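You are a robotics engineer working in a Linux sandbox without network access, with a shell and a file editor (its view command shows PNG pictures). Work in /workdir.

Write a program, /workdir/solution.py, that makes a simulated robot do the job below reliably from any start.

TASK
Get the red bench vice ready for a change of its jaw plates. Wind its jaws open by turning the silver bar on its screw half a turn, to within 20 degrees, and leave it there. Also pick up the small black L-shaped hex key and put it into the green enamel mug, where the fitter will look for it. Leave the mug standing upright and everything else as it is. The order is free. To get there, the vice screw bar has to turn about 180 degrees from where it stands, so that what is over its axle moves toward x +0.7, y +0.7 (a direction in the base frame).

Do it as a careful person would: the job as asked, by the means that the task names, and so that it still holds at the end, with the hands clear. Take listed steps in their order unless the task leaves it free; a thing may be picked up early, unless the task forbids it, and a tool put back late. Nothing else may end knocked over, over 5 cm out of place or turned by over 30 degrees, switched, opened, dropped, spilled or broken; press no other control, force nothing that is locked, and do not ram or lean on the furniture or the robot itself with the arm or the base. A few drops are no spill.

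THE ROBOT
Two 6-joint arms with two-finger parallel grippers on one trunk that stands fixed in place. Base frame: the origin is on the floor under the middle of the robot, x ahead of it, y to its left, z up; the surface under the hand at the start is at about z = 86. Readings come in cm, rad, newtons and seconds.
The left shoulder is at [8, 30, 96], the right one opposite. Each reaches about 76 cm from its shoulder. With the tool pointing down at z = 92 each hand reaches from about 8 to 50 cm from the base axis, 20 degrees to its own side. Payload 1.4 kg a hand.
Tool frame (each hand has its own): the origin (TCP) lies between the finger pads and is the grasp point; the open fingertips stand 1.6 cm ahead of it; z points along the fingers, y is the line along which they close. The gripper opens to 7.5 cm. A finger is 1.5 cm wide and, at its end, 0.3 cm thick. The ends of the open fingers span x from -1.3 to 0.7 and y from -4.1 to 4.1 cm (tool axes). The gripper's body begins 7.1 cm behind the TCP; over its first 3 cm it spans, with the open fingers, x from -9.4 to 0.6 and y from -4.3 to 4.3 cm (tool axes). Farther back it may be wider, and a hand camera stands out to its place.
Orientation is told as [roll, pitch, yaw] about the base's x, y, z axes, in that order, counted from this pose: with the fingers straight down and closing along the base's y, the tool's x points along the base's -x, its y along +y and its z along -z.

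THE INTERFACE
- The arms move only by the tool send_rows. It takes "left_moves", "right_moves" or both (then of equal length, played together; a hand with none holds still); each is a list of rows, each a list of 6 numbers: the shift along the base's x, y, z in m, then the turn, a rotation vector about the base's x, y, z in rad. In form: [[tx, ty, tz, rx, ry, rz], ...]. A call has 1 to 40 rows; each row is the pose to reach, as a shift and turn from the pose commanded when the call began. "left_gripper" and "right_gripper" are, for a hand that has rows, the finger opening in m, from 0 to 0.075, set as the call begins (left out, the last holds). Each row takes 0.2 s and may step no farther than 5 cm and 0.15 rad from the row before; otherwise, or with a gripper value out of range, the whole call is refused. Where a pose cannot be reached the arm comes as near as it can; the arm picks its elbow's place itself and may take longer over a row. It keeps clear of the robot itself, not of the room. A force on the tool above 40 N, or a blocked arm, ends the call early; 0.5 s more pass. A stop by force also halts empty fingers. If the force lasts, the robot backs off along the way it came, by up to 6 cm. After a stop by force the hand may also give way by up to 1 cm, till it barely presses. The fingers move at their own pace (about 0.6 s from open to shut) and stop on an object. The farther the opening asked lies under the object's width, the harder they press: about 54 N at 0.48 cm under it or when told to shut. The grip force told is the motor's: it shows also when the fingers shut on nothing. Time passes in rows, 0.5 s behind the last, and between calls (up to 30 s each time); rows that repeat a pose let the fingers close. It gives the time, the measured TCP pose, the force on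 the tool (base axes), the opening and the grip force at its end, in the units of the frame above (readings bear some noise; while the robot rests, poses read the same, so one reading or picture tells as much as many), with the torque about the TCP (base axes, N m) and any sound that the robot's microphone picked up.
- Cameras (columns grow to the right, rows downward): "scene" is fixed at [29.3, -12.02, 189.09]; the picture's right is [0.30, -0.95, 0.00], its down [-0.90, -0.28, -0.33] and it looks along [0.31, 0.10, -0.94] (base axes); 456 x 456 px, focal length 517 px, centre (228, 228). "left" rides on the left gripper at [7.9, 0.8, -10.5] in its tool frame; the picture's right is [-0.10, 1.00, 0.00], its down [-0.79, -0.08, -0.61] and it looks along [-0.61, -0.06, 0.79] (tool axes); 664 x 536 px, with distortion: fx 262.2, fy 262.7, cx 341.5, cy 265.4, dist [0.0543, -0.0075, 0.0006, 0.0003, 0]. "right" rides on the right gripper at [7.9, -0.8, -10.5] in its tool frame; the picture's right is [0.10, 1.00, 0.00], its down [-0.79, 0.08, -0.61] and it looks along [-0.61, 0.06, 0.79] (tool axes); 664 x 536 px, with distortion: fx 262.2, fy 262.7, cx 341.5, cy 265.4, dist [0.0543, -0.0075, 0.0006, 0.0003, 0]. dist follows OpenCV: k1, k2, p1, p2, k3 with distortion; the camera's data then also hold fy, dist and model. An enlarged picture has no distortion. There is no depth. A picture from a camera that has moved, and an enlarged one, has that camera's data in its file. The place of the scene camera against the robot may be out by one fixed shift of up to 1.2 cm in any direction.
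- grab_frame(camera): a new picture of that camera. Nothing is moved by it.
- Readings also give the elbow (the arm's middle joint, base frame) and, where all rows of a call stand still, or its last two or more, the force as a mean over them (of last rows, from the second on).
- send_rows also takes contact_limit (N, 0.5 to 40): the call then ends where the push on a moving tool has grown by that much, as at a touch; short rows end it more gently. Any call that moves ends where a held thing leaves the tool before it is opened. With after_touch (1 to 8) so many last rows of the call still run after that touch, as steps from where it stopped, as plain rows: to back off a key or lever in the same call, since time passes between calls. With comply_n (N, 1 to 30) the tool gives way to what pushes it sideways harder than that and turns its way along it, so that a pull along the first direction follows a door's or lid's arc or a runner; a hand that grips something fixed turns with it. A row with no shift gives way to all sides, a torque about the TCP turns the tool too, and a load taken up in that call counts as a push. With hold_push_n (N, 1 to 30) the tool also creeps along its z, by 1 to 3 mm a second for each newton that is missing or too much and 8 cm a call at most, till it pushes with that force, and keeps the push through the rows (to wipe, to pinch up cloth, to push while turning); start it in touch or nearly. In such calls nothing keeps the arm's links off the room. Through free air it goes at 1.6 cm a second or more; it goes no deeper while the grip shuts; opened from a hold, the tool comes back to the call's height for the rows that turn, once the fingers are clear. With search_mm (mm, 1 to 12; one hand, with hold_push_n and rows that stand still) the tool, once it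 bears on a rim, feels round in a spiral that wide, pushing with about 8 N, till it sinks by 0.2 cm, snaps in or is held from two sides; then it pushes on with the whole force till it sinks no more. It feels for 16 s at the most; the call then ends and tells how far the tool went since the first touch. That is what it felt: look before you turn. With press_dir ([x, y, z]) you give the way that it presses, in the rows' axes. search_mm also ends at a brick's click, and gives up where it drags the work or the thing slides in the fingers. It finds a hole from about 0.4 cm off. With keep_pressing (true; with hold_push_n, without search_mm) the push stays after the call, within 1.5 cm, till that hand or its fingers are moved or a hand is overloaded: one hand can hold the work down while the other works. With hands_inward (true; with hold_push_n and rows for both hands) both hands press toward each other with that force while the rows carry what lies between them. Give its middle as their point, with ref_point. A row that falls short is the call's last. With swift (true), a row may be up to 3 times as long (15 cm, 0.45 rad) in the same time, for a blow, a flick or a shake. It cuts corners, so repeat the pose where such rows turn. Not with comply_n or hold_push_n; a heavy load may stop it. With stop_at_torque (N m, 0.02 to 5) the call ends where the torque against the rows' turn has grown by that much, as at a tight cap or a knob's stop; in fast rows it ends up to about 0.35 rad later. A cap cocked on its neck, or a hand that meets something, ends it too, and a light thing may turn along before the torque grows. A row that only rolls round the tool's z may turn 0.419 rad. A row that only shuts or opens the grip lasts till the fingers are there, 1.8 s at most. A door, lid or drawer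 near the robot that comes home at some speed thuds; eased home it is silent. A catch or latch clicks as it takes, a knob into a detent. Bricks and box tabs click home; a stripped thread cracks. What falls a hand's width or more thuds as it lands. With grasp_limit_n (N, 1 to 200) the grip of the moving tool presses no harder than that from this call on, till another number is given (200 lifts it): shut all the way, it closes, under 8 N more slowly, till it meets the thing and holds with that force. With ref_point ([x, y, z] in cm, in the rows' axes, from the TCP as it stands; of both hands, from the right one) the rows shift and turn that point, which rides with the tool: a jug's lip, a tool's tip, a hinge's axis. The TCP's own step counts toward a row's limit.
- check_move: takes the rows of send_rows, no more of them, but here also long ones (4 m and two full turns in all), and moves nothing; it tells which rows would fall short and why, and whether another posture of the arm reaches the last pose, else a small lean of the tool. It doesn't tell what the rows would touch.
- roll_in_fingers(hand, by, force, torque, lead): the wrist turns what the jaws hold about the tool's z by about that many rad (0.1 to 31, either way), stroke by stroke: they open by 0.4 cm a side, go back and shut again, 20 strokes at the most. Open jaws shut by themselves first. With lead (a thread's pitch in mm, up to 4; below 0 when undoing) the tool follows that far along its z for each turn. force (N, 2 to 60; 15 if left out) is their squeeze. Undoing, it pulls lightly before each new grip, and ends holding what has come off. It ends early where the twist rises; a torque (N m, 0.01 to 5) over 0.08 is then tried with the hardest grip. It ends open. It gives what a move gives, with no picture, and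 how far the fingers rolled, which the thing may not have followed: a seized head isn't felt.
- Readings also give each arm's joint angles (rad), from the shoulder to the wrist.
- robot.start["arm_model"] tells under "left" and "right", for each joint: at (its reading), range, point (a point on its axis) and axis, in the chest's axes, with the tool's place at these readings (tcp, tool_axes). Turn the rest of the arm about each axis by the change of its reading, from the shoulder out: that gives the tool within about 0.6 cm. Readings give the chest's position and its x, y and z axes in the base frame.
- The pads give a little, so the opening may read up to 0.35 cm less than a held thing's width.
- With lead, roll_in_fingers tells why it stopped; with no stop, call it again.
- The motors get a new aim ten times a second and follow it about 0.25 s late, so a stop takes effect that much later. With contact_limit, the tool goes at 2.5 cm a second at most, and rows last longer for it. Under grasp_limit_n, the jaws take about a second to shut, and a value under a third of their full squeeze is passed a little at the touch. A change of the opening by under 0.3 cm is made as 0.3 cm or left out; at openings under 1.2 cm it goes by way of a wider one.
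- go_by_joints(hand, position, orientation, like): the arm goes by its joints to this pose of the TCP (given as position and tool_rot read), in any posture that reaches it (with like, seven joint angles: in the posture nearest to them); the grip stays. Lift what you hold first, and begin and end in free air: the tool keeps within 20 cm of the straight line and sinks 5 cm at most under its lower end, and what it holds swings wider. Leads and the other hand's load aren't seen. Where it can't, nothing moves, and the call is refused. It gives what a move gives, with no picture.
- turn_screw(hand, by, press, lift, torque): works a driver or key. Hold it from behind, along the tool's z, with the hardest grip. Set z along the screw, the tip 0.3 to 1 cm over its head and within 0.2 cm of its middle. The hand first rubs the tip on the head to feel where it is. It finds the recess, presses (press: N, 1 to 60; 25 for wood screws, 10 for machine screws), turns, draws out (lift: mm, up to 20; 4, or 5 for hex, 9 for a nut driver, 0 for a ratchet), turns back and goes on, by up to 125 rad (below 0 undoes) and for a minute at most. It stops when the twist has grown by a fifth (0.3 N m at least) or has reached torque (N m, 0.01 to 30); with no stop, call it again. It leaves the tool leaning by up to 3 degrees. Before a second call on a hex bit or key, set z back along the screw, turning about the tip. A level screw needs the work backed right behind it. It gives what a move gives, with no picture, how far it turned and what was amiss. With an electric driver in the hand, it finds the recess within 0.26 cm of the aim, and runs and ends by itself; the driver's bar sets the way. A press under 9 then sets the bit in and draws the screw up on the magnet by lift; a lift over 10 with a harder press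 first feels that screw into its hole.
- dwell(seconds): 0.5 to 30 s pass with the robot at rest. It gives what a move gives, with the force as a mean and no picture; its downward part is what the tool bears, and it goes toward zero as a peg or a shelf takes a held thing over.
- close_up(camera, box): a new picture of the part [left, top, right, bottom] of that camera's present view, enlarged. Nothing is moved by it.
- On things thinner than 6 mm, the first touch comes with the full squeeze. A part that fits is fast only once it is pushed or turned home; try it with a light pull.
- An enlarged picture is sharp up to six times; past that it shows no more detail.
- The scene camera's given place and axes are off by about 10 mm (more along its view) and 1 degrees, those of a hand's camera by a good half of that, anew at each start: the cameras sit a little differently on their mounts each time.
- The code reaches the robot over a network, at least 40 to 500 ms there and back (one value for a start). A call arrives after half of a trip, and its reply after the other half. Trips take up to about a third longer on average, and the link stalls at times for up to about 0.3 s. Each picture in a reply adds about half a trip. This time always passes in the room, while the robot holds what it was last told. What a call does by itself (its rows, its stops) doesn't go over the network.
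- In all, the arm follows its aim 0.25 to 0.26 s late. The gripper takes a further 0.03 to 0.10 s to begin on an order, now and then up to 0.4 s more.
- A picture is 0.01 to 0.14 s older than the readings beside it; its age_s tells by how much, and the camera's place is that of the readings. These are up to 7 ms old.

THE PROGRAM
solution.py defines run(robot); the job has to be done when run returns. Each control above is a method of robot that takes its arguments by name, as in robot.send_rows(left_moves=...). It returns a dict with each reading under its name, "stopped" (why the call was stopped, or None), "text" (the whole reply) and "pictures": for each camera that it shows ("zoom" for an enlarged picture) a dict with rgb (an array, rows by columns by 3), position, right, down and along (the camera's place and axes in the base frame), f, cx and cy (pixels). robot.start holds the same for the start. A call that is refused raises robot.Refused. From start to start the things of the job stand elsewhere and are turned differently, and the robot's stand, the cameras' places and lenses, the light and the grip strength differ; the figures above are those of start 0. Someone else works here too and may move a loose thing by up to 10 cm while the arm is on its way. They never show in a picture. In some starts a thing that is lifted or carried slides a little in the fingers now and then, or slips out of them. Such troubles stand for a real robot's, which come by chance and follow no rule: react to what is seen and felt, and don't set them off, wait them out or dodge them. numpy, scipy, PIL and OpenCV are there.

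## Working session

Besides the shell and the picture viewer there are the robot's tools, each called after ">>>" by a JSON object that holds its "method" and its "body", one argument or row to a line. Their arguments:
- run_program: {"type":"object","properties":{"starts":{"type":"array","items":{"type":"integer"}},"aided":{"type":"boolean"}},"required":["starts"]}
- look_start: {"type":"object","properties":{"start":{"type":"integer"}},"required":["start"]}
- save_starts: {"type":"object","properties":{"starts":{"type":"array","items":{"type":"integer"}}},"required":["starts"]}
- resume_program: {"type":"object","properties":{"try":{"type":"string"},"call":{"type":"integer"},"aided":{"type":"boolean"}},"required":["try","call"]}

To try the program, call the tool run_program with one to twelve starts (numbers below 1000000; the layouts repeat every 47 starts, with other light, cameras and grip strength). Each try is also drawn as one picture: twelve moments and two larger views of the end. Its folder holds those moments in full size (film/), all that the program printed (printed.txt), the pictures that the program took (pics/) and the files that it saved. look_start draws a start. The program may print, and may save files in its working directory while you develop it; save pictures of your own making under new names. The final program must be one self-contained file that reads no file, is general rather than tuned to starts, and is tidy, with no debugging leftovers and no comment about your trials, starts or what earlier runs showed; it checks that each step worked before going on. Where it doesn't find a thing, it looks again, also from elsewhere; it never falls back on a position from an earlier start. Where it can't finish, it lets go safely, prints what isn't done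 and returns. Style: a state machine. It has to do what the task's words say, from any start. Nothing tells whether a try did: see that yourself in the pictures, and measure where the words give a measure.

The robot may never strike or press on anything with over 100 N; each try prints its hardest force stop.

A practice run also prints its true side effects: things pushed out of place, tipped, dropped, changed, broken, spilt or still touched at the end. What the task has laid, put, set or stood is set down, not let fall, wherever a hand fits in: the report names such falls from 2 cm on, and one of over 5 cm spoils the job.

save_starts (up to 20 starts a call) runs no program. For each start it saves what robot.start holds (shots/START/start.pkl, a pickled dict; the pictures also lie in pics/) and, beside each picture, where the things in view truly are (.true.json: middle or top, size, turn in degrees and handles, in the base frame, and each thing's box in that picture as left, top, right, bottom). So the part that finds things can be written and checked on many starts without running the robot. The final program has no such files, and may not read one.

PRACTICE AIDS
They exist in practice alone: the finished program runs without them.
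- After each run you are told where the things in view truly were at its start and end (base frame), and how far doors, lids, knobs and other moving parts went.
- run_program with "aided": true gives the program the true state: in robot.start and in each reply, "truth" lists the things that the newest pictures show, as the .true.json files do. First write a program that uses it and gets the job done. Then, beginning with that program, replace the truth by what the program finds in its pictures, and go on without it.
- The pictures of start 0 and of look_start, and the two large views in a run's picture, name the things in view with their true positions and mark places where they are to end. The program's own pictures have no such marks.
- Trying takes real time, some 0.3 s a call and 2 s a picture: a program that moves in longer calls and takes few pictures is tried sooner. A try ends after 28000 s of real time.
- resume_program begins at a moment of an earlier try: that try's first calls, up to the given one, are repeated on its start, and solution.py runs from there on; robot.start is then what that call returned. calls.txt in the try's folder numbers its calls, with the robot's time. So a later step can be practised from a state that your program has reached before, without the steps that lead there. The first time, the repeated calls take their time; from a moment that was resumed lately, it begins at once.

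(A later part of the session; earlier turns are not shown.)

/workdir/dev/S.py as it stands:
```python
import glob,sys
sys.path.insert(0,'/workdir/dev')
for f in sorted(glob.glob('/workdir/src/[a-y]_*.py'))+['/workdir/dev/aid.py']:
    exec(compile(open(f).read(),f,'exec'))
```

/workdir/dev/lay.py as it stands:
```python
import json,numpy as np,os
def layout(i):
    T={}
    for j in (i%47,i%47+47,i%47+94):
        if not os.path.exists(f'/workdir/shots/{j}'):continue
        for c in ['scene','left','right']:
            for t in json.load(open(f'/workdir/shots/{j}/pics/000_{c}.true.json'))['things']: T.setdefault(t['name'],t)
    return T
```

```bash
cd /workdir && cat src/f_vision.py src/g_shapes.py; cat dev/mk.sh; cat dev/dbg.py; ls runs | tail -30
```

```text
# ------------------------------------------------------------------ fitting outlines to pictures

DIRECTIONS = 24


@dataclass
class View:
    """A picture, its camera (axes: right, down, along) and where it shows the room rather than the robot."""
    rgb: np.ndarray
    pose: Pose
    focal: np.ndarray
    centre: np.ndarray
    seen: np.ndarray
    distortion: tuple = (0.0, 0.0)

    @classmethod
    def of(cls, picture):
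        axes = np.stack([picture[name] for name in ("right", "down", "along")], -1).astype(float)
        rgb = np.asarray(picture["rgb"], np.float32)
        return cls(rgb, Pose(np.array(picture["position"], float), Rotation.from_matrix(axes).as_matrix()),
                   np.array([picture["f"], picture.get("fy", picture["f"])], float),
                   np.array([picture["cx"], picture["cy"]], float) - 0.5,
                   np.ones(rgb.shape[:2], np.uint8), tuple(picture.get("dist", (0.0, 0.0))[:2]))

    @property
    def size(self):
        return np.array(self.seen.shape[::-1])

    def project(self, points):
        local = self.pose.local(points)
        xy = local[..., :2] / np.maximum(local[..., 2:], 0.5)
        r2 = np.minimum((xy ** 2).sum(-1, keepdims=True), 4)
        return xy * (1 + self.distortion[0] * r2 + self.distortion[1] * r2 ** 2) * self.focal + self.centre

    def ray(self, pixels):
        xy = (pixels - self.centre) / self.focal
        return np.concatenate([xy, np.ones_like(xy[..., :1])], -1) @ self.pose.R.T

    def at_level(self, pixels, z):
        ray = self.ray(np.asarray(pixels, float))
        return self.pose.p + ray * (z - self.pose.p[2]) / ray[..., 2:]

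    def shows(self, pixels):
        x, y = np.moveaxis(np.clip(np.round(pixels), -1, self.size).astype(int) + 1, -1, 0)
        return np.pad(self.seen, 1)[y, x] > 0

    def mask(self, points):
        """The pixels within the convex hull of the points."""
        hull = cv2.convexHull(np.clip(self.project(points), -5000, 5000).astype(np.int32))
        return cv2.fillConvexPoly(np.zeros_like(self.seen), hull, 1) > 0

    def hide(self, points):
        self.seen[self.mask(points)] = 0

    def aimed(self, point, half, density, level=False):
        """The part within half cm of the point, at density px/cm, as seen straight at it or straight down."""
        along = -UP if level else unit(point - self.pose.p)
        right = unit(np.cross(self.pose.R[:, 1], along))
        pose = Pose(self.pose.p, np.stack([right, np.cross(along, right), along], -1))
        local, side = pose.local(point), int(2 * half * density)
        view = View(None, pose, np.full(2, density * local[2]), side / 2 - density * local[:2], None)
        pixels = np.stack(np.meshgrid(np.arange(side), np.arange(side)), -1)
        source = self.project(pose.p + 50 * view.ray(pixels)).astype(np.float32)
        shrink = np.linalg.norm(source[side // 2, side // 2 + 1] - source[side // 2, side // 2])
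        rgb = cv2.GaussianBlur(self.rgb, (0, 0), 0.4 * shrink) if shrink > 1.3 else self.rgb
        view.rgb = cv2.remap(rgb, source, None, cv2.INTER_LINEAR, borderMode=cv2.BORDER_REPLICATE)
        view.seen = cv2.remap(self.seen, source, None, cv2.INTER_NEAREST)
        return view


def redness(rgb):
    return np.clip(((rgb[..., 0] - rgb[..., 1:].max(-1)) / (rgb[..., 0] + 12) - 0.2) / 0.35, 0, 1)


def greenness(rgb):
    return np.clip(((rgb[..., 1] - rgb[..., ::2].max(-1)) / (rgb[..., 1] + 12) - 0.04) / 0.25, 0, 1)


def gradients(view, cue, blur):
    """Gradients (x + iy, by channel) that point out of a thing with this cue, in units of a faint edge."""
    if cue == "any":
        image, faint = np.log(view.rgb + 12), 0.14
    elif cue == "dark":
        image, faint = np.log(view.rgb.mean(-1) + 12), 0.1
    else:
        image, faint = -(redness if cue == "red" else greenness)(view.rgb), 0.2
    image = cv2.GaussianBlur(image, (0, 0), blur).reshape(*view.seen.shape, -1)
    dy, dx = np.gradient(image, axis=(0, 1))
    return ((dx + 1j * dy) * (2.5 * np.hypot(blur, 0.8) / faint) * view.seen[..., None]).astype(np.complex64)


def agreement(gradient, normal, cue):
    """How well gradients fit an edge with the given normal (x + iy): near 1 for a clear edge, 0 by chance."""
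    along = gradient * np.conj(normal)
    power = (np.abs(gradient) ** 2).mean(-1)
    twice = (along ** 2).real.mean(-1) / (power + 1)
    signed = {"any": 0.0, "dark": 0.3}.get(cue, 0.5)
    return (1 - signed) * twice + signed * along.real.mean(-1) / np.sqrt(power + 1)


@dataclass
class Shape:
    """What shows of a thing: the outline of some convex solids, and some closed curves."""
    cue: str
    solids: list
    curves: list = ()
    covers: list = ()       # solids that only hide a part of the outline
    cores: list = ()        # the axes of thin dark rods, as pairs of points
    gaps: list = ()         # where those rods must not go on
    weight: float = 1.0

    @property
    def first_part(self):
        return [*self.solids, *self.curves][0]

    def placed(self, pose):
        return replace(self, **{name: [pose.apply(points) for points in getattr(self, name)]
                                for name in ("solids", "curves", "covers", "cores", "gaps")})

    def edges(self, view, pose, spacing):
        """Points on the edges, in the thing's frame, and the outward normals there in the picture."""
        covered = np.zeros(view.seen.shape, np.uint8)
        loops = []
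        for solid in [*self.solids, *self.covers]:
            pixels = view.project(pose.apply(solid))
            hull = cv2.convexHull(pixels.astype(np.float32), returnPoints=False)[:, 0]
            cv2.fillConvexPoly(covered, (np.clip(pixels[hull], -2000, 2000) * 8).astype(np.int32), 1, shift=3)
            loops.append((solid[hull], pixels[hull], True))
        loops[len(self.solids):] = [(curve, view.project(pose.apply(curve)), False) for curve in self.curves]
        points, normals = [], []
        for corners, pixels, outline in loops:
            step = (np.roll(pixels, -1, 0) - pixels) @ (1, 1j)
            reached = np.r_[0, np.cumsum(np.abs(step))]
            marks = np.arange(spacing / 2, min(reached[-1], 600 * spacing), spacing)
            i = np.searchsorted(reached, marks) - 1
            part = ((marks - reached[i]) / np.abs(step[i]))[:, None]
            point, normal = corners[i] * (1 - part) + np.roll(corners, -1, 0)[i] * part, -1j * step[i] / np.abs(step[i])
            outside = view.project(pose.apply(point)) + 1.8 * np.stack([normal.real, normal.imag], -1)
            keep = ~(replace(view, seen=covered).shows(outside) & outline)
            points.append(point[keep])
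            normals.append(normal[keep])
        return np.vstack(points), np.concatenate(normals)


@dataclass
class Fit:
    pose: Pose
    quality: np.ndarray     # for each shape: how clearly the edges in view show
    share: np.ndarray       # for each shape: how much of it is in view
    score: float


def search(view, shapes, poses, reach, count, play=0):
    """Shifts each of the poses by up to reach px across the view; returns the best few distinct results.

    The later shapes may lie up to play px off their place by the first.
    """
    normals = np.exp(2j * np.pi * np.arange(DIRECTIONS) / DIRECTIONS)
    margin, window, maps = reach + 30, 2 * reach + 1, {}
    for cue in {shape.cue for shape in shapes}:
        gradient = gradients(view, cue, 0.9)
        maps[cue] = [np.pad(agreement(gradient, n, cue).astype(np.float32), 2 * margin) for n in normals]
    found = []
    for pose in poses:
        total = np.zeros((window, window), np.float32)
        for shape in shapes:
            points, normal = shape.edges(view, pose, 4.0)
            pixels = np.clip(np.round(view.project(pose.apply(points))), -margin, view.size + margin - 1).astype(int)
            part = np.zeros_like(total)
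            for (x, y), i in zip(pixels + 2 * margin - reach, np.round(np.angle(normal) / (2 * np.pi) * DIRECTIONS)):
                part += maps[shape.cue][int(i)][y:y + window, x:x + window]
            if play and shape is not shapes[0]:
                part = cv2.dilate(part, np.ones((2 * play + 1, 2 * play + 1)))
            total += part * shape.weight / max(len(points), 1)
        middle = pose.apply(points).mean(0) if len(points) else pose.p
        for _ in range(3):
            _, value, _, (x, y) = cv2.minMaxLoc(total)
            shift = view.pose.R[:, :2] @ (np.array([x, y]) - reach) * view.pose.local(middle)[2] / view.focal[0]
            found.append((value, pose.shifted(shift), view.project(pose.apply(shapes[0].first_part[[0, -1]]) + shift)))
            cv2.circle(total, (x, y), 4, -1.0, -1)
    best = []
    for value, pose, marks in sorted(found, key=lambda item: -item[0]):
        if len(best) < count and all(np.abs(marks - other).max() > 3 for _, other in best):
            best.append((pose, marks))
    return [pose for pose, _ in best]


@dataclass
class Prior:
    """An expected pose, and how far the thing may be shifted along and turned about the axes of a frame."""
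    pose: Pose
    frame: Pose
    spread: np.ndarray
    play: float = 1e-3      # how far its later shapes may be shifted along the frame's x and y, against the first

    def offset(self, pose):
        R = pose.R @ self.pose.R.T
        shift = pose.p + R @ (self.frame.p - self.pose.p) - self.frame.p
        return np.r_[shift @ self.frame.R, spin_of(R) @ self.frame.R]

    def moved(self, offset, loose=False):
        R, shift = spin(self.frame.R @ offset[3:6]), offset[:3] + (np.r_[offset[6:], 0] if loose else 0)
        return Pose(self.frame.p + self.frame.R @ shift + R @ (self.pose.p - self.frame.p), R @ self.pose.R)

    def samples(self, count):
        draws = np.random.default_rng(0).uniform(-1.6, 1.6, (count, 6)) * self.spread
        return [self.pose] + [self.moved(draw) for draw in draws]


def edge_profiles(view, gradient, shape, pose, offsets):
    """The shape's edge points that are in view, their normals, and the gradients along those normals."""
    points, normal = shape.edges(view, pose, 3.0)
    pixels = view.project(pose.apply(points))
    shown = view.shows(pixels)
    points, normal = points[shown], normal[shown, None]
    at = (pixels[shown] @ (1, 1j))[:, None] + normal * offsets
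    profile = np.stack([ndimage.map_coordinates(channel, [at.imag, at.real], order=1)
                        for channel in np.moveaxis(gradient, -1, 0)], -1)
    return points, normal, profile, shown.mean() if len(shown) else 0.0


def thinness(view, core, hidden):
    """How clearly a thin rod stands out from like-coloured ground on both its sides, up to 1."""
    points = np.linspace(*core, 24)
    across = unit(np.cross(core[1] - core[0], points - view.pose.p))
    pixels = view.project(points + across * np.r_[-0.48, 0.48, np.linspace(-0.27, 0.27, 7)][:, None, None])
    rgb = ndimage.uniform_filter1d(cv2.remap(view.rgb, pixels.astype(np.float32), None, cv2.INTER_LINEAR), 4, axis=1)
    light = np.log(rgb.mean(-1) + 12)
    contrast = np.maximum(light[:2].min(0) - light[2:].min(0), light[2:].max(0) - light[:2].max(0))
    unlike = np.ptp(np.log((rgb[0] + 12) / (rgb[1] + 12)), axis=-1)
    clear = np.clip((contrast - 0.06) / 0.22, -0.3, 1) - np.clip(3 * unlike - 0.6, 0, 1)
    return np.where(view.shows(pixels).all(0), clear, hidden).mean()


def refine(view, shapes, prior, pose):
    """Draws the shapes' edges onto the nearest edges in the view."""
    gradient = {cue: gradients(view, cue, 0.8) for cue in {shape.cue for shape in shapes}}
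    offset, spread = np.r_[prior.offset(pose), 0, 0], np.r_[prior.spread, prior.play, prior.play]
    for reach in (5, 4, 3, 2.5, 2, 1.5, 1.5):
        offsets = np.arange(-reach - 1, reach + 1.1, 0.5)
        A, b = np.diag(spread ** -2.0), -offset / spread ** 2
        for shape in shapes:
            poses = [prior.moved(offset + 1e-4 * row, shape is not shapes[0]) for row in np.eye(9, 8)]
            points, normal, profile, _ = edge_profiles(view, gradient[shape.cue], shape, poses[-1], offsets)
            if len(points) == 0:
                continue
            slope = (profile * np.conj(normal[..., None])).real
            slope = np.linalg.norm(slope, axis=-1) if shape.cue == "any" else slope[..., 0]
            clear = np.maximum(agreement(profile, normal[..., None], shape.cue), 0)
            peak = (slope[:, 1:-1] >= slope[:, :-2]) & (slope[:, 1:-1] > slope[:, 2:])
            merit = (clear * np.abs(slope) ** 0.3 * np.exp(-(offsets / reach) ** 2))[:, 1:-1] * peak
            rows, i = np.arange(len(points)), merit.argmax(1) + 1
            before, top, after = slope[rows, i - 1], slope[rows, i], slope[rows, i + 1]
            miss = offsets[i] + np.clip(0.25 * (after - before) / np.maximum(2 * top - before - after, 1e-6), -0.3, 0.3)
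            weight = clear[rows, i] * peak[rows, i - 1] / (1 + (2 * miss / reach) ** 2) * shape.weight * 25 / max(len(points), 40)
            pixels = np.array([view.project(p.apply(points)) @ (1, 1j) for p in poses])
            J = ((pixels[:-1] - pixels[-1]) * np.conj(normal[:, 0])).real / 1e-4
            A += (J * weight) @ J.T
            b += J @ (weight * miss)
        offset = offset + np.linalg.solve(A, b)
    quality, share = np.zeros((2, len(shapes)))
    for i, shape in enumerate(shapes):
        pose = prior.moved(offset, i > 0)
        _, normal, profile, share[i] = edge_profiles(view, gradient[shape.cue], shape, pose, np.array([-3, 3, -0.8, 0, 0.8]))
        if share[i]:
            slope = np.linalg.norm((profile * np.conj(normal[..., None])).real, axis=-1) + 1e-3
            sharp = np.clip(1.4 * (1 - slope[:, :2].min(1) / slope[:, 2:].max(1)), 0, 1)
            quality[i] = (agreement(profile[:, 2:], normal[..., None], shape.cue).max(1) * sharp).mean()
        if shape.cores:
            quality[i] = (quality[i] + np.mean([thinness(view, pose.apply(core), 0.4) for core in shape.cores])) / 2
            quality[i] -= 0.4 * max([thinness(view, pose.apply(gap), 0.0) - 0.3 for gap in shape.gaps] + [0.0])
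    score = np.average(quality * np.sqrt(share), weights=[shape.weight for shape in shapes])
    return Fit(prior.moved(offset), quality, share, score - 0.006 * np.sum((offset / spread) ** 2))


def locate(view, shapes, prior, middle, half, density, reach, guesses=120):
    """Finds the shapes, which lie within half cm of the middle, up to reach cm from where they are expected."""
    along, poses = unit(middle - view.pose.p), []
    for pose in prior.samples(guesses):
        shift = pose.p + pose.R @ prior.pose.local(middle) - middle
        poses.append(pose.shifted(along * (shift @ along) - shift))
    coarse = view.aimed(middle, half + reach, density)
    starts = search(coarse, shapes, poses, int(reach * density), 10, int(1.3 * prior.play * density))
    fine = view.aimed(middle, half + reach, 1.8 * density)
    return max((refine(fine, shapes, prior, start) for start in starts), key=lambda fit: fit.score)


def standing(view, pose, like):
    """The pose moved along the line of sight to the height of another, and tilted like it."""
    p = view.pose.p + (pose.p - view.pose.p) * (like.p[2] - view.pose.p[2]) / (pose.p[2] - view.pose.p[2])
    return Pose(p, turn(2, pose.yaw - like.yaw) @ like.R)


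def scan(view, shapes, poses, half, density, reach, count=6):
    """Finds shapes that stand like one of the poses, up to reach cm from it, the best fit first."""
    middle = np.mean([pose.apply(shapes[0].first_part).mean(0) for pose in poses], 0)
    starts = search(view.aimed(middle, half + reach, density, True), shapes, poses, int(reach * density), count)
    fits = []
    for start in starts:
        fine = view.aimed(start.p, 2 * half, 1.5 * density, True)
        fit = refine(fine, shapes, Prior(start, Pose(start.p, np.eye(3)), np.r_[2, 2, 1.5, rad([1, 1, 10])]), start)
        fits.append(replace(fit, pose=standing(view, fit.pose, start)))
    return sorted(fits, key=lambda fit: -fit.score)


# ------------------------------------------------------------------ what the things look like


def ring(centre, axis, radius, count=24):
    axis = unit(np.array(axis, float))
    first = unit(np.cross(axis, (0.3, 0.5, 0.81)))
    angles = np.arange(count)[:, None] * 2 * np.pi / count
    return np.array(centre) + radius * (np.cos(angles) * first + np.sin(angles) * np.cross(axis, first))


def rod(start, end, radius, count=12):
    axis = np.subtract(end, start)
    return np.vstack([ring(start, axis, radius, count), ring(end, axis, radius, count)])


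def slab(profile, half_width, chamfer=0.25):
    """A solid with the (x, z) profile between y = -half_width and +half_width, its edges broken."""
    profile = np.array(profile, float)
    inner = profile + chamfer * np.sign(profile.mean(0) - profile)
    return np.array([(x, side * y, z) for side in (-1, 1)
                     for outline, y in ((profile, half_width - chamfer), (inner, half_width)) for x, z in outline])


VICE = Shape("red", [
    np.vstack([ring((x, y, z), UP, 1.4, 16) for x in (8.0, 17.7) for y in (-7.0, 7.0) for z in (-4.6, -3.9)]),
    slab([(1.9, -2.3), (1.9, 1.8), (3.9, 7.4), (7.0, 7.4), (7.0, -1.8), (3.0, -1.8)], 3.6),
    slab([(5.1, 4.9), (5.1, 7.4), (10.1, 7.4), (10.1, 4.9)], 6.9),
    slab([(7.5, -3.5), (7.5, 7.4), (10.6, 7.4), (13.2, 2.4), (13.2, -3.5)], 3.7),
    slab([(7.5, -3.5), (7.5, 0.5), (18.9, 0.5), (18.9, -3.5)], 4.0),
])
HUB = Shape("any", [rod((-1.3, 0, 0), (1.5, 0, 0), HUB_RADIUS, 20)], weight=0.3)
BAR = Shape("any", [solid for end in bar_direction([0, np.pi]) for solid in (
    rod(end * HUB_RADIUS, end * 7.3, BAR_RADIUS),
    np.vstack([rod(end * 7.2, end * 7.8, 0.66), ring(end * BAR_HALF, end, 0.2, 6)]))], weight=0.7)

KEY_LINE = np.array([(-KEY_LONG, 0, 0), (-KEY_BEND, 0, 0), (-0.4, 0.11, 0), (-0.11, 0.4, 0), (0, KEY_BEND, 0), (0, KEY_SHORT, 0)])
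KEY = Shape("dark", [rod(a, b, KEY_RADIUS, 8) for a, b in zip(KEY_LINE, KEY_LINE[1:])],
            cores=[KEY_LINE[:2], KEY_LINE[-2:]],
            gaps=np.array([[(-KEY_LONG - 0.6, 0, 0), (-KEY_LONG - 2, 0, 0)], [(0.6, 0, 0), (2, 0, 0)],
                           [(0, KEY_SHORT + 0.6, 0), (0, KEY_SHORT + 2, 0)]]))
KEY_PIECE = Shape("dark", [rod((-2, 0, 0), (2, 0, 0), KEY_RADIUS, 8)], cores=[np.array([(-2.0, 0, 0), (2.0, 0, 0)])])
DISC = Shape("any", [rod((0, 0, -DISC_HEIGHT), (0, 0, -0.1), DISC_RADIUS, 32)], [ring((0, 0, 0), UP, DISC_RADIUS - 0.1, 32)])
DISC_TOP = Shape("any", [], [ring((0, 0, -0.04), UP, DISC_RADIUS - 0.03, 32)], weight=0.7)
MUG_BODY = Shape("green", [np.vstack([ring((0, 0, z), UP, r, 32) for z, r in ((0, 3.7), (0.6, 4.25), (7.7, 4.25))])],
                 covers=[ring((0, 0, MUG_HEIGHT), UP, MUG_OUTER + 0.4)], weight=0.6)
MUG_RIM = Shape("any", [], [ring((0, 0, MUG_HEIGHT - 0.1), UP, r, 32) for r in (MUG_INNER, MUG_OUTER)])

MUG_EAR = rod((4.4, 0, 4.4), (7.5, 0, 4.4), 2.6)

# Along a finger: z, and how far its inner and outer face stand off from the half opening.
FINGER_PROFILE = [(1.5, 0.0, 0.32), (-0.4, 0.05, 0.52), (-4.25, 0.35, 2.0), (-6.0, 0.4, 2.75)]
GRIPPER_BODY = np.array(list(product((0.8, -9.4), (-7.0, 0.0, 7.0), (-5.7, -9.0, -12.0))))


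def finger_shape(opening, margin=0.0):
    return Shape("any", [np.array([(x, side * (opening / 2 + y), z + margin) for z, inner, outer in pair
                                   for y in (inner - margin, outer + margin)
                                   for x in (TIP_HALF, -TIP_HALF - FINGER_SLANT * (1.5 - z))])
                         for side in (-1, 1) for pair in zip(FINGER_PROFILE, FINGER_PROFILE[1:])])
#!/bin/sh
cd /workdir; if [ "$1" = final ]; then cat src/[a-y]_*.py > solution.py; else cat src/[a-y]_*.py dev/dbg.py $1 > solution.py; fi; python3 -c "import solution" && wc -l solution.py; rm -rf __pycache__
# ---- development hooks (not part of the final program)
import pickle,time
np.set_printoptions(precision=2,suppress=True,linewidth=200)
MV=[]
G=dict(n=0,truth={},job=None,t=0)
def L(*a): open('log.txt','a').write(' '.join(str(x) for x in a)+'\n')
class Spy:
    def __init__(s,r):
        s.r=r;s.start=r.start;s.Refused=r.Refused;s.see(r.start);s.calls=0
    def see(s,rep):
        for t in rep.get('truth') or []:G['truth'][t['name']]=t
        G['t']=rep.get('t',G['t']);G['reply']=rep
    def __getattr__(s,n):
        def f(**k):
            rep=getattr(s.r,n)(**k);s.see(rep);s.calls+=1
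            if n=='send_rows':
                MV.append((s.calls,k,{x:rep[x] for x in rep if x.startswith(('left','right'))},rep['stopped']));pickle.dump(MV,open('mv.pkl','wb'))
                h='left' if 'left_moves' in k else 'right';a=G['job'].arms[h]
                open('moves.txt','a').write('%d t%.0f %s rows %d last %s pos %s F %s w %.2f %s\n'%(s.calls,rep['t'],h[0],len(k[h+'_moves']),np.array(k[h+'_moves'][-1][:3])*100,np.array(rep[h+'_position']),np.array(rep[h+'_force']),rep[h+'_grip_width'],rep['stopped'] or ''))
            return rep
        return f
def save(view,shapes,pose,tag,before=None):
    G['n']+=1
    im=np.ascontiguousarray(np.clip(view.rgb[...,::-1]*np.where(view.seen>0,1,.7)[...,None],0,255).astype('u1'))
    for p,col in((before,(255,0,255)),(pose,(0,255,255))):
        if p is not None:
            for s in shapes:
                for x,y in view.project(p.apply(s.edges(view,p,6)[0])): cv2.circle(im,(int(round(x)),int(round(y))),1 if p is pose else 0,col,-1)
    for c,t in(((0,0,0),3),((0,255,255),1)):cv2.putText(im,'%d %s'%(G['n'],tag),(3,18),0,.6,c,t)
    cv2.imwrite('o%03d.jpg'%G['n'],im);return G['n']
def plain(x):
    if isinstance(x,(Pose,View,Prior,Shape,World)):return (type(x).__name__,{k:(v.astype('u1') if k=='rgb' else plain(v)) for k,v in vars(x).items()})
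    if isinstance(x,(list,tuple)):return [plain(v) for v in x]
    return x
_locate=locate
def locate(view,shapes,prior,*a):
    f=_locate(view,shapes,prior,*a);n=save(view,shapes,f.pose,'%s %s'%(f.quality,f.share),prior.pose);o=prior.offset(f.pose)
    pickle.dump(plain([view,shapes,prior,*a]),open('o%03d.pkl'%n,'wb'))
    L('   fit',n,sys._getframe(1).f_code.co_name,'q',f.quality,'sh',f.share,'s %.2f'%f.score,'d',o[:3],np.degrees(o[3:]).round(1),'prior %.1f'%prior.spread[0]);return f
import sys
_fk=find_key
def find_key(view,world,middle,reach):
    f=_fk(view,world,middle,reach);n=save(view,[KEY],f and f.pose,'key %.2f'%(f.score if f else 0));pickle.dump(plain([view,world,middle,reach]),open('o%03d.pkl'%n,'wb'))
    L('   findkey',n,reach,f and '%.2f %s yaw %.0f'%(f.score,f.pose.p,np.degrees(f.pose.yaw)));return f
_km=key_in_mug
def key_in_mug(view,mug):
    s=_km(view,mug);L('   inmug',save(view,[MUG_RIM],on_bench(mug),'mug %.2f'%s),'%.2f'%s,mug);return s
_fb=find_bar
def find_bar(view,vice,e):
    a=_fb(view,vice,e);L('   bar',save(view,[BAR],vice@Pose(np.zeros(3),turn(0,-a)),'bar'),'exp %.0f got %.1f'%(np.degrees(e),np.degrees(a)),'true',G['truth'].get('vice screw bar',{}).get('now'));return a
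_step=Job.step
def step(self,state):
    G['job']=self;L(state.name,'t%.0f'%G['t'],'call',self.robot.calls);t=time.process_time();r=_step(self,state)
    g=self.plan
    if state.name=='APPROACH_KEY' and isinstance(g,Drag):L('   drag',g.hand,g.path.p[0],g.path.p[-1]-g.path.p[0],'cost %.1f'%g.cost)
    elif state.name in('APPROACH_KEY','OFFER_KEY') and g:L('   grasp',g.hand,'at',g.held.local(pinch_of(g.held).p).round(1),'leg in tool',pinch_of(g.held).R[:,0],'y.z %.2f'%g.tool.R[2,1],'open %.1f bite %.2f cost %.1f'%(g.opening,g.bite,g.cost))
    if self.arm and state.name!='SURVEY':L('   arm',self.arm.hand[0],'shift',self.arm.shift,'twist',np.degrees(spin_of(self.arm.twist)).round(1),'scene',self.cameras.scene_shift,'w %.2f'%self.arm.opening,'cpu %.0f'%(time.process_time()-t))
    pickle.dump(plain(self.world),open('world%03d.pkl'%self.robot.calls,'wb'))
    return r
Job.step=step
_pl=Job.placing
def pl(self):
    p=_pl(self);L('   placing',p and 'lift %.1f cost %.1f'%(p.lift,p.cost));return p
Job.placing=pl
_print=print
def print(*a):_print(*a);L('!!',*a)
def run(robot): Job(Spy(robot)).run()
026_start105
026_start106
026_start107
026_start108
026_start109
026_start110
026_start111
026_start112
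026_start113
027_start109
028_start109
029_start109
030_start109
031_start109
032_start109
033_start109
034_start109
035_start109
036_start114
036_start115
036_start116
036_start117
036_start118
036_start119
036_start120
036_start121
036_start122
036_start123
036_start124
036_start125
```

```bash
cd /workdir && cut -c1-190 runs/036_start121/log.txt | head -130; cat dev/p3.py dev/p9.py dev/aid.py
```

```text
PREPARE t0 call 0
   fit 1 calibrate q [0.9] sh [0.53] s 0.64 d [-0.1  -0.61  0.04] [ 0.2 -0.   0.1] prior 0.3
   fit 2 calibrate q [0.91] sh [0.42] s 0.56 d [ 0.04  0.5  -0.91] [-0.4  0.1  0.2] prior 0.3
SURVEY t29 call 14
   inmug 3 0.33 [79.51  8.75 86.  ]
   findkey 4 5 0.68 [58.29 -2.37 87.67] yaw -5
   findkey 5 15 0.35 [73.32 -8.4  86.27] yaw 12
   findkey 6 2 0.34 [74.79 -8.08 86.27] yaw 12
   findkey 7 14 0.33 [74.76 -8.07 86.27] yaw 13
   findkey 8 2 0.33 [74.79 -8.08 86.27] yaw 12
   findkey 9 14 0.38 [61.39 25.03 86.27] yaw 87
   findkey 10 2 0.36 [61.34 26.01 86.27] yaw 88
   findkey 11 14 0.32 [74.77 -8.08 86.27] yaw 12
   findkey 12 14 0.44 [93.9   0.96 86.27] yaw 101
   findkey 13 2 0.43 [93.91  0.99 86.27] yaw 101
   findkey 14 14 0.29 [77.64 20.45 86.27] yaw -131
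   findkey 15 14 0.32 [ 78.09 -22.24  86.27] yaw -77
APPROACH_KEY t29 call 31
   fit 16 sight q [0.64 0.83] sh [1. 1.] s 0.69 d [-0.52 -1.6   1.7 ] [-3.1 -3.8 -2.1] prior 2.0
   fit 17 adjust_disc q [0.83] sh [1.] s 0.83 d [-0.09  0.32  0.  ] [-0.2 -0.5 -0. ] prior 0.4
   grasp left at [-8.6  0.  -0. ] leg in tool [-0.71 -0.    0.71] y.z 0.00 open 2.2 bite 0.80 cost 0.5
   arm l shift [ 0.    0.   -1.64] twist [3.1 3.8 2.1] scene [-0.35 -1.7   0.  ] w 2.23 cpu 46
APPROACH_KEY t70 call 34
   fit 18 sight q [0.61 0.84] sh [1. 1.] s 0.70 d [-0.06  0.    0.02] [-0.2 -0.5 -0.2] prior 0.4
   fit 19 adjust_disc q [0.84] sh [1.] s 0.84 d [0.08 0.01 0.  ] [-0.2 -0.3  0. ] prior 0.4
   grasp left at [-8.6  0.  -0. ] leg in tool [-0.71 -0.    0.71] y.z 0.00 open 2.2 bite 0.80 cost 0.5
   arm l shift [ 0.    0.   -1.66] twist [3.3 4.3 2.2] scene [-0.41 -1.7   0.  ] w 2.23 cpu 76
GRASP_KEY t135 call 38
   fit 20 sight q [0.45 0.83] sh [1. 1.] s 0.61 d [ 0.01  0.01 -0.  ] [-0.2 -0.1 -0. ] prior 0.4
   fit 21 sight q [0.44 0.82] sh [0.87 0.93] s 0.56 d [-0.05  0.22 -0.12] [ 0.1 -0.3  0.1] prior 0.4
   fit 22 sight q [0.5  0.83] sh [0.77 0.79] s 0.55 d [0.13 0.08 0.2 ] [-0.5  1.  -0. ] prior 0.4
   fit 23 find_held_key q [0.58] sh [0.43] s 0.38 d [0.03 0.   0.02] [6.9 5.7 0.3] prior 0.6
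   arm l shift [-0.08 -0.31 -1.74] twist [3.8 3.5 2.2] scene [-0.41 -1.7   0.  ] w 0.38 cpu 2
CARRY_KEY t154 call 52
   placing lift 3.4 cost 3.7
   fit 24 sight q [0.76 0.86] sh [0.76 1.  ] s 0.71 d [0.84 0.35 0.97] [ 4.2 -3.  -0. ] prior 1.0
   fit 25 find_held_key q [0.7] sh [0.38] s 0.43 d [ 0.18 -0.    0.01] [-4.7  0.9 -0.2] prior 0.6
   arm l shift [ 0.    0.   -2.64] twist [-0.3  6.6  2. ] scene [ 0.56 -0.97  0.  ] w 0.38 cpu 1
INSERT_KEY t164 call 58
   placing None
   arm l shift [ 0.    0.   -2.64] twist [-0.3  6.6  2. ] scene [ 0.56 -0.97  0.  ] w 0.38 cpu 0
OFFER_KEY t164 call 58
   fit 26 find_held_key q [0.74] sh [0.36] s 0.45 d [ 0.16 -0.    0.01] [-4.6  1.  -0.4] prior 0.6
   grasp right at [-3.2  0.  -0. ] leg in tool [-1.  0. -0.] y.z -0.64 open 3.0 bite 1.60 cost 0.5
   arm l shift [ 0.    0.   -2.64] twist [-0.3  6.6  2. ] scene [ 0.56 -0.97  0.  ] w 0.38 cpu 30
TAKE_KEY t202 call 62
   fit 27 sight q [0.66 0.61] sh [0.81 1.  ] s 0.58 d [0.69 1.55 0.8 ] [ 2.9 -1.4 -0.9] prior 1.0
   fit 28 find_held_key q [0.75] sh [0.82] s 0.68 d [ 0.2   0.   -0.02] [ 0.1 -0.   0.1] prior 0.6
   fit 29 sight q [0.59 0.7 ] sh [0.71 1.  ] s 0.57 d [ 0.21 -0.05  0.13] [ 2.   1.5 -0.2] prior 0.3
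   fit 30 sight q [0.69 0.48] sh [0.74 1.  ] s 0.51 d [0.81 0.13 0.08] [-0.8  1.4  1. ] prior 0.5
   fit 31 sight q [0.71 0.49] sh [0.56 1.  ] s 0.48 d [ 0.65  0.06 -0.17] [-1.3  0.4  1.8] prior 0.4
   fit 32 find_held_key q [0.65] sh [0.41] s 0.38 d [0.26 0.15 0.3 ] [ 0.5 10.7  0.3] prior 0.6
   arm r shift [-2.35 -1.72 -0.77] twist [-2.8 -1.8 -1.9] scene [ 0.56 -0.97  0.  ] w 0.27 cpu 4
CARRY_KEY t240 call 81
   placing None
   arm r shift [-2.35 -1.72 -0.77] twist [-2.8 -1.8 -1.9] scene [ 0.56 -0.97  0.  ] w 0.27 cpu 0
OFFER_KEY t240 call 81
   fit 33 find_held_key q [0.76] sh [0.5] s 0.51 d [-0.4   0.04 -0.11] [ 18.  -21.7   0.8] prior 0.6
   grasp left at [-8.6 -0.  -0. ] leg in tool [0.71 0.   0.71] y.z 0.50 open 3.0 bite 1.60 cost 0.4
   arm r shift [-2.35 -1.72 -0.77] twist [-2.8 -1.8 -1.9] scene [ 0.56 -0.97  0.  ] w 0.27 cpu 3
TAKE_KEY t248 call 84
!! TAKE_KEY: the left arm was stopped: stopped in row 5 (left hand): the force on the tool passed its limit at 41 N (the readings are from after the stop); the commanded pose is now the meas
   arm r shift [-2.35 -1.72 -0.77] twist [-2.8 -1.8 -1.9] scene [ 0.56 -0.97  0.  ] w 0.27 cpu 0
CARRY_KEY t257 call 87
   placing None
   arm r shift [-2.35 -1.72 -0.77] twist [-2.8 -1.8 -1.9] scene [ 0.56 -0.97  0.  ] w 0.27 cpu 0
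OFFER_KEY t257 call 87
   fit 34 find_held_key q [0.72] sh [0.51] s 0.50 d [-0.36  0.05 -0.11] [ 15.1 -24.5   0.6] prior 0.6
   grasp left at [-8.6  0.  -0. ] leg in tool [0.71 0.   0.71] y.z -0.50 open 3.0 bite 1.60 cost 0.4
   arm r shift [-2.35 -1.72 -0.77] twist [-2.8 -1.8 -1.9] scene [ 0.56 -0.97  0.  ] w 0.25 cpu 3
CARRY_KEY t269 call 92
   placing None
   arm r shift [-2.35 -1.72 -0.77] twist [-2.8 -1.8 -1.9] scene [ 0.56 -0.97  0.  ] w 0.25 cpu 0
OFFER_KEY t269 call 92
   fit 35 find_held_key q [0.68] sh [0.53] s 0.43 d [-0.06  0.11  0.53] [12.4 38.1 -0.5] prior 0.6
   grasp left at [-8.6  0.  -0. ] leg in tool [ 0.71 -0.    0.71] y.z 0.88 open 3.0 bite 1.60 cost 0.4
   arm r shift [-2.35 -1.72 -0.77] twist [-2.8 -1.8 -1.9] scene [ 0.56 -0.97  0.  ] w 0.25 cpu 3
CARRY_KEY t275 call 95
   placing None
   arm r shift [-2.35 -1.72 -0.77] twist [-2.8 -1.8 -1.9] scene [ 0.56 -0.97  0.  ] w 0.25 cpu 0
OFFER_KEY t275 call 95
   fit 36 find_held_key q [0.74] sh [0.52] s 0.49 d [ 0.24  0.01 -0.14] [  7.8 -42.   -0.7] prior 0.6
   grasp left at [-8.6  0.  -0. ] leg in tool [0.71 0.   0.71] y.z -0.43 open 3.0 bite 1.60 cost 0.4
   arm r shift [-2.35 -1.72 -0.77] twist [-2.8 -1.8 -1.9] scene [ 0.56 -0.97  0.  ] w 0.25 cpu 3
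CARRY_KEY t283 call 98
   placing None
   arm r shift [-2.35 -1.72 -0.77] twist [-2.8 -1.8 -1.9] scene [ 0.56 -0.97  0.  ] w 0.25 cpu 0
OFFER_KEY t283 call 98
   fit 37 find_held_key q [0.54] sh [0.5] s 0.38 d [-0.09  0.05  0.03] [-4.2 -3.  -0.6] prior 0.6
   grasp left at [-8.6  0.  -0. ] leg in tool [ 0.71 -0.    0.71] y.z 0.88 open 3.0 bite 1.60 cost 0.4
   arm r shift [-2.35 -1.72 -0.77] twist [-2.8 -1.8 -1.9] scene [ 0.56 -0.97  0.  ] w 0.25 cpu 3
TAKE_KEY t290 call 101
   fit 38 sight q [0.9] sh [1.] s 0.88 d [0.83 1.22 0.12] [-0.6  0.   3.5] prior 1.0
   fit 39 find_held_key q [0.49] sh [0.48] s 0.32 d [ 0.51 -0.   -0.52] [ -6.7 -33.4   0.3] prior 1.2
   fit 40 find_held_key q [0.66] sh [0.8] s 0.41 d [-3.75 -0.    2.57] [ -0.5 -31.7   0.1] prior 1.2
   fit 41 find_held_key q [0.35] sh [0.6] s 0.25 d [-0.1  -0.   -0.92] [ -1.5 -31.5   0.1] prior 1.2
   fit 42 find_held_key q [0.41] sh [0.48] s 0.25 d [ 0.1   0.   -0.76] [-17.6 -34.2   0.2] prior 1.2
   fit 43 find_held_key q [0.44] sh [1.] s 0.30 d [ 2.79 -0.01 -2.43] [-10.3 -28.3   0.3] prior 1.2
   fit 44 find_held_key q [0.43] sh [0.38] s 0.25 d [ 0.68 -0.   -0.39] [  0.3 -32.8   0.1] prior 1.2
   arm r shift [-2.35 -1.72 -0.77] twist [-2.8 -1.8 -1.9] scene [ 0.56 -0.97  0.  ] w 0.25 cpu 4
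CARRY_KEY t297 call 104
   placing None
   arm r shift [-2.35 -1.72 -0.77] twist [-2.8 -1.8 -1.9] scene [ 0.56 -0.97  0.  ] w 0.25 cpu 0
OFFER_KEY t297 call 104
   fit 45 find_held_key q [0.22] sh [1.] s 0.21 d [-0.18 -0.02  0.  ] [ 14.3 -24.3  -0.7] prior 0.6
   grasp left at [-8.6  0.  -0. ] leg in tool [0.71 0.   0.71] y.z 0.04 open 3.0 bite 1.60 cost 0.5
   arm r shift [-2.35 -1.72 -0.77] twist [-2.8 -1.8 -1.9] scene [ 0.56 -0.97  0.  ] w 0.25 cpu 5
TAKE_KEY t317 call 108
   fit 46 sight q [0.6  0.56] sh [1. 1.] s 0.54 d [-2.4  -0.91  0.54] [ 0.9  0.9 -1.8] prior 1.0
   fit 47 find_held_key q [0.61] sh [0.44] s 0.40 d [ 0.07  0.   -0.05] [  3.9 -19.    0.8] prior 0.6
   fit 48 sight q [0.61 0.52] sh [1. 1.] s 0.56 d [-0.12 -0.02  0.03] [-0.1  0.2  0.1] prior 0.3
   fit 49 sight q [0.54 0.51] sh [1. 1.] s 0.50 d [-0.23 -0.22  0.45] [ 1.6  0.7 -0.5] prior 0.4
   fit 50 sight q [0.49 0.6 ] sh [1. 1.] s 0.54 d [-0.13 -0.06 -0.17] [-0.5 -0.7  0.3] prior 0.4
!! TAKE_KEY: the other hand missed the key
   arm r shift [-2.35 -1.72 -0.77] twist [-2.8 -1.8 -1.9] scene [ 0.56 -0.97  0.  ] w 0.25 cpu 3
CARRY_KEY t345 call 123
   placing None
   arm r shift [-2.35 -1.72 -0.77] twist [-2.8 -1.8 -1.9] scene [ 0.56 -0.97  0.  ] w 0.25 cpu 0
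OFFER_KEY t345 call 123
   fit 51 find_held_key q [0.21] sh [1.] s 0.16 d [-0.8   0.01 -0.01] [ 24.  -35.1  -1.8] prior 0.6
   grasp left at [-8.6  0.  -0. ] leg in tool [ 0.71 -0.    0.71] y.z 0.30 open 3.0 bite 1.60 cost 0.5
   arm r shift [-2.35 -1.72 -0.77] twist [-2.8 -1.8 -1.9] scene [ 0.56 -0.97  0.  ] w 0.25 cpu 6
TAKE_KEY t359 call 127
   fit 52 sight q [0.51] sh [1.] s 0.49 d [0.7  0.92 0.25] [ 1.7 -1.8  1.1] prior 1.0
   fit 53 find_held_key q [0.5] sh [0.98] s 0.45 d [-1.18 -0.03 -1.29] [ 5.8 30.3 -0.4] prior 1.2
   fit 54 find_held_key q [0.4] sh [1.] s 0.35 d [-2.12 -0.   -0.86] [11.1 33.7  1.2] prior 1.2
   fit 55 find_held_key q [0.48] sh [1.] s 0.42 d [-2.36  0.   -0.71] [26.4 39.4  1.2] prior 1.2
   fit 56 find_held_key q [0.51] sh [0.67] s 0.36 d [-1.25 -0.02 -1.35] [18.5 35.6  0.6] prior 1.2
   fit 57 find_held_key q [0.63] sh [0.83] s 0.51 d [-0.96 -0.04 -1.45] [27.9 38.  -0.6] prior 1.2
   fit 58 find_held_key q [0.44] sh [0.8] s 0.31 d [-2.52  0.04  1.31] [ 6.  42.8 -0.8] prior 1.2
from S import *
from lay import layout
import time
def desc(g): return '%s x%.0f c%.1f'%(g.hand[0],g.held.local(pinch_of(g.held).p)[0],g.cost)
def chain(w,g):
    s=desc(g)
    for _ in range(3):
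        p=plan_placing(w,g.hand,g.held)
        if p and p.cost<=1.5*HAND_OVER_COST: return s+' l%.1f c%.1f'%(p.lift,p.cost)
        o,g,c=plan_hand_over(w,g.hand,g.held)
        if p and p.cost<c: return s+' l%.1f c%.1f'%(p.lift,p.cost)
        if o is None:return s+' NOHAND'
        s+=' > %s d%.0f '%(o.p.round(),w.inside_bench(o.p))+desc(g)
    return s+' LOOP'
if __name__=='__main__':
  for i in map(int,sys.argv[1:]):
    w=truth_world(layout(i).values());t=time.time()
    if w.mug is None or w.key is None or w.disc is None: continue
    g=plan_pick(w,HANDS,USUAL_WAYS)
    print(i,g and chain(w,g),'%.0fs'%(time.time()-t),end=' | ',flush=True)
from S import *
from lay import layout
for i in map(int,sys.argv[1:]):
    w=truth_world(layout(i).values())
    r=Routes(w);gs=grasps_of(w,HANDS,USUAL_WAYS)
    for g in gs:r.cost(g,0)
    print(i,'mug',w.mug,[round(np.linalg.norm((w.mug-a)[:2]),1) for a in ARM_AXIS.values()],sorted([(round(v[0],1),round(v[1],1),k[0],k[1]) for k,v in r.direct.items()])[:4])
import pickle
LOG=[]
def truth_key(k):
    K=turn(2,rad(k['yaw']));c=np.array(k['centre']);h=np.array(k['handles'][0]);d=K.T@(h-c)
    if d[0]>0:K=turn(2,rad(k['yaw']+180));d=K.T@(h-c)
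    return Pose(h+K@[5.47,0,0],K@turn(0,np.arctan2(-d[2],-d[1]) if abs(d[2])>.15 else (0 if d[1]<0 else np.pi)))
def truth_world(T):
    T={t['name']:t for t in T};w=World()
    b=T['vice screw bar'];w.vice=Pose(np.array(b['centre']),turn(2,np.arctan2(-b['axis'][1],-b['axis'][0])))
    if 'mug' in T:
        w.mug=np.array(T['mug']['top'])-[0,0,.4];w.handle=rad(T['mug']['yaw'])
    if 'hardness sample' in T: w.disc=np.array(T['hardness sample']['centre'])+[0,0,.7]
    if 'hex key' in T:
        w.key=truth_key(T['hex key'])
    w.clutter=[(on_bench(w.vice.p+w.vice.R[:,0]*34.6),np.array([2,2,5.]))]
    return w
def snap(robot,arm,cam,box=None,tag=''):
    r=robot.grab_frame(camera=cam) if box is None else robot.close_up(camera=cam,box=[int(b) for b in box])
    pic=r['pictures'][cam if box is None else 'zoom']
    LOG.append(dict(tag=tag,cam=cam,pic=pic,truth=r.get('truth'),tool=(arm.pose.p,arm.pose.R),opening=arm.opening,hand=arm.hand))
    pickle.dump(LOG,open('log.pkl','wb'))
    return r
def tr(r,n):
    return next((t for t in r.get('truth') or [] if t['name']==n),{})
def park(robot,arms):
    for a in arms.values():
        a.send([a.told.shifted(UP*10)]);a.sweep(np.linspace(a.q,PARKED,20))
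np.set_printoptions(precision=2,suppress=True,linewidth=200)
MOVES=[]
_note=Arm.note
_send=Arm.send
def _logged(self,poses,opening=None,**o):
    before=(self.told.p,self.told.R);ok=_send(self,poses,opening,**o)
    MOVES.append(dict(hand=self.hand,before=before,told=(self.told.p,self.told.R),pose=(self.pose.p,self.pose.R),q=self.reply[self.hand+'_joint angles'],force=np.array(self.reply[self.hand+'_force']),ok=ok,n=len(poses),t=self.reply['t'],last=(poses[-2].p,poses[-2].R) if len(poses)>1 else before))
    pickle.dump(MOVES,open('moves.pkl','wb'))
    return ok
Arm.send=_logged
def px(pic,P):
    d=np.array(P)-pic['position'];w=d@pic['along']
    return np.array([d@pic['right']/w*pic['f']+pic['cx'],d@pic['down']/w*pic['f']+pic['cy']])
def zoom_at(robot,a,cam,pic,P,half,tag):
    H,W=pic['rgb'].shape[:2];hw=half*W/H;c=px(pic,P);c=np.clip(c,[hw+1,half+1],[W-hw-1,H-half-1])
    return snap(robot,a,cam,[c[0]-hw,c[1]-half,c[0]+hw,c[1]+half],tag)
def show(r,tag=''):
    k=tr(r,'hex key');print(' ',tag,k.get('centre'),k.get('yaw'),k.get('foot_top_z'),tr(r,'mug').get('top'))
def draw(view,shapes,pose,scale=1,im=None,col=(0,255,255)):
    if im is None: im=cv2.resize(np.clip(view.rgb[...,::-1]*np.where(view.seen>0,1,.6)[...,None],0,255).astype('u1'),None,fx=scale,fy=scale,interpolation=cv2.INTER_CUBIC)
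    for s in shapes:
        P,n=s.edges(view,pose,5/scale)
        for x,y in (view.project(pose.apply(P))+.5)*scale-.5: cv2.circle(im,(int(round(x)),int(round(y))),1,col,-1)
    return im
def label(im,t,row=0):
    cv2.putText(im,t,(3,14+16*row),0,.45,(0,0,0),3);cv2.putText(im,t,(3,14+16*row),0,.45,(0,255,255),1);return im
def entries(pat,tags):
    import glob
    for f in sorted(sum((glob.glob('/workdir/runs/%s/log.pkl'%p) for p in pat.split(',')),[])):
        L=pickle.load(open(f,'rb'));T=[]
        for e in L[::-1]:T+=e['truth'] or []
        for n,e in enumerate(L):
            if e['tag'] in tags.split(','):
                e['name']=f.split('/')[-2].replace('_start','/')+':%d'%n;e['world']=truth_world(T+(e['truth'] or []));yield e
def unplain(x):
    if isinstance(x,tuple) and len(x)==2 and isinstance(x[0],str):
        d={k:(v.astype('f4') if k=='rgb' else unplain(v)) for k,v in x[1].items()}
        return globals()[x[0]](**d)
    if isinstance(x,list):return [unplain(v) for v in x]
    return x
def load(f): return unplain(pickle.load(open(f,'rb')))
```

```bash
cd /workdir && grep -E "^(7[6-9]|8[0-9]|9[0-2]) " runs/036_start121/moves.txt | cut -c1-400; ls runs/036_start121/film | head -20; cat dev/z15.py dev/z16.py; cat dev/S.py
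```

```text
76 t229 l rows 4 last [0. 0. 0.] pos [ 56.   -11.49  96.51] F [ 2.2 -2.1  0.8] w 2.18 
77 t231 l rows 7 last [-2.09  2.69  2.19] pos [53.75 -9.12 98.2 ] F [ 4.8 -4.9  0.4] w 2.18 
78 t233 r rows 6 last [-5.43 -3.29  1.87] pos [ 56.3  -17.88  95.33] F [ 4.5  0.7 -2.2] w 0.27 
79 t238 l rows 21 last [-28.84  38.92   1.22] pos [ 25.23  29.87 100.33] F [-0.6 -0.8 -0.3] w 2.18 
82 t247 r rows 11 last [ 4.63 10.03  3.44] pos [60.95 -8.15 99.86] F [-13.4   0.7  -0.8] w 0.27 
85 t254 l rows 17 last [ 23.36 -22.11  15.63] pos [ 48.31   8.12 115.8 ] F [-2.4  0.4 -1.2] w 2.99 
86 t256 l rows 5 last [  3.76 -10.06  -9.46] pos [ 51.9    0.87 109.66] F [ 2.5 -1.   1. ] w 2.99 stopped in row 5 (left hand): the force on the tool passed its limit at 41 N (the readings are from after the stop); the commanded pose is now the measured one
87 t257 l rows 4 last [0. 0. 0.] pos [ 51.88   0.85 109.66] F [ 2.  -1.   0.9] w 2.99 
88 t264 l rows 18 last [-25.08  28.25  -9.46] pos [ 26.86  29.07 100.01] F [-1.  -0.7  1. ] w 2.99 
89 t266 l rows 1 last [-1.84  0.68 -0.21] pos [24.94 29.73 99.65] F [-3.  -0.7 -0.8] w 2.99 
90 t268 r rows 5 last [ -3.92 -11.79  -1.7 ] pos [ 57.13 -19.78  97.38] F [11.2 -1.9 -0.3] w 0.25 
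00_0s.png
01_36s.png
02_69s.png
03_199s.png
04_283s.png
05_355s.png
06_504s.png
07_612s.png
08_806s.png
09_1024s.png
10_1112s.png
11_1288s.png
from S import *
import pickle
mv=pickle.load(open('../runs/%s/mv.pkl'%sys.argv[1],'rb'))
for n,k,r,s in mv:
    if int(sys.argv[2])<=n<=int(sys.argv[3]):
        h='left' if 'left_moves' in k else 'right'
        R=Rotation.from_euler("xyz", r[h+"_tool_rot"]).as_matrix() @ np.diag([-1.0, 1.0, -1.0])
        q,sl=inverse(h,Pose(np.array(r[h+'_position']),R))
        print(n,h[0],'q',q,'slack %.2f'%sl,'raw',np.array(r[h+'_joint angles']),'elb',np.array(r[h+'_elbow']),'T',np.array(r[h+'_torque']))
from S import *
import pickle
mv=pickle.load(open('../runs/036_start121/mv.pkl','rb'))
r=[m for m in mv if m[0]==86][0][2]
B={}
for h in HANDS:
    R=Rotation.from_euler("xyz", r[h+"_tool_rot"]).as_matrix() @ np.diag([-1.0, 1.0, -1.0])
    q,_=inverse(h,Pose(np.array(r[h+'_position']),R));B[h]=arm_balls(h,q,r[h+'_grip_width']);print(h,q,r[h+'_force'])
D=np.linalg.norm(B['left'][0][:,None]-B['right'][0][None],axis=-1)-B['left'][1][:,None]-B['right'][1]
for k in np.argsort(D.ravel())[:4]:
    i,j=np.unravel_index(k,D.shape);print(i,j,D[i,j],B['left'][0][i],B['right'][0][j])
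import glob,sys
sys.path.insert(0,'/workdir/dev')
for f in sorted(glob.glob('/workdir/src/[a-y]_*.py'))+['/workdir/dev/aid.py']:
    exec(compile(open(f).read(),f,'exec'))
```

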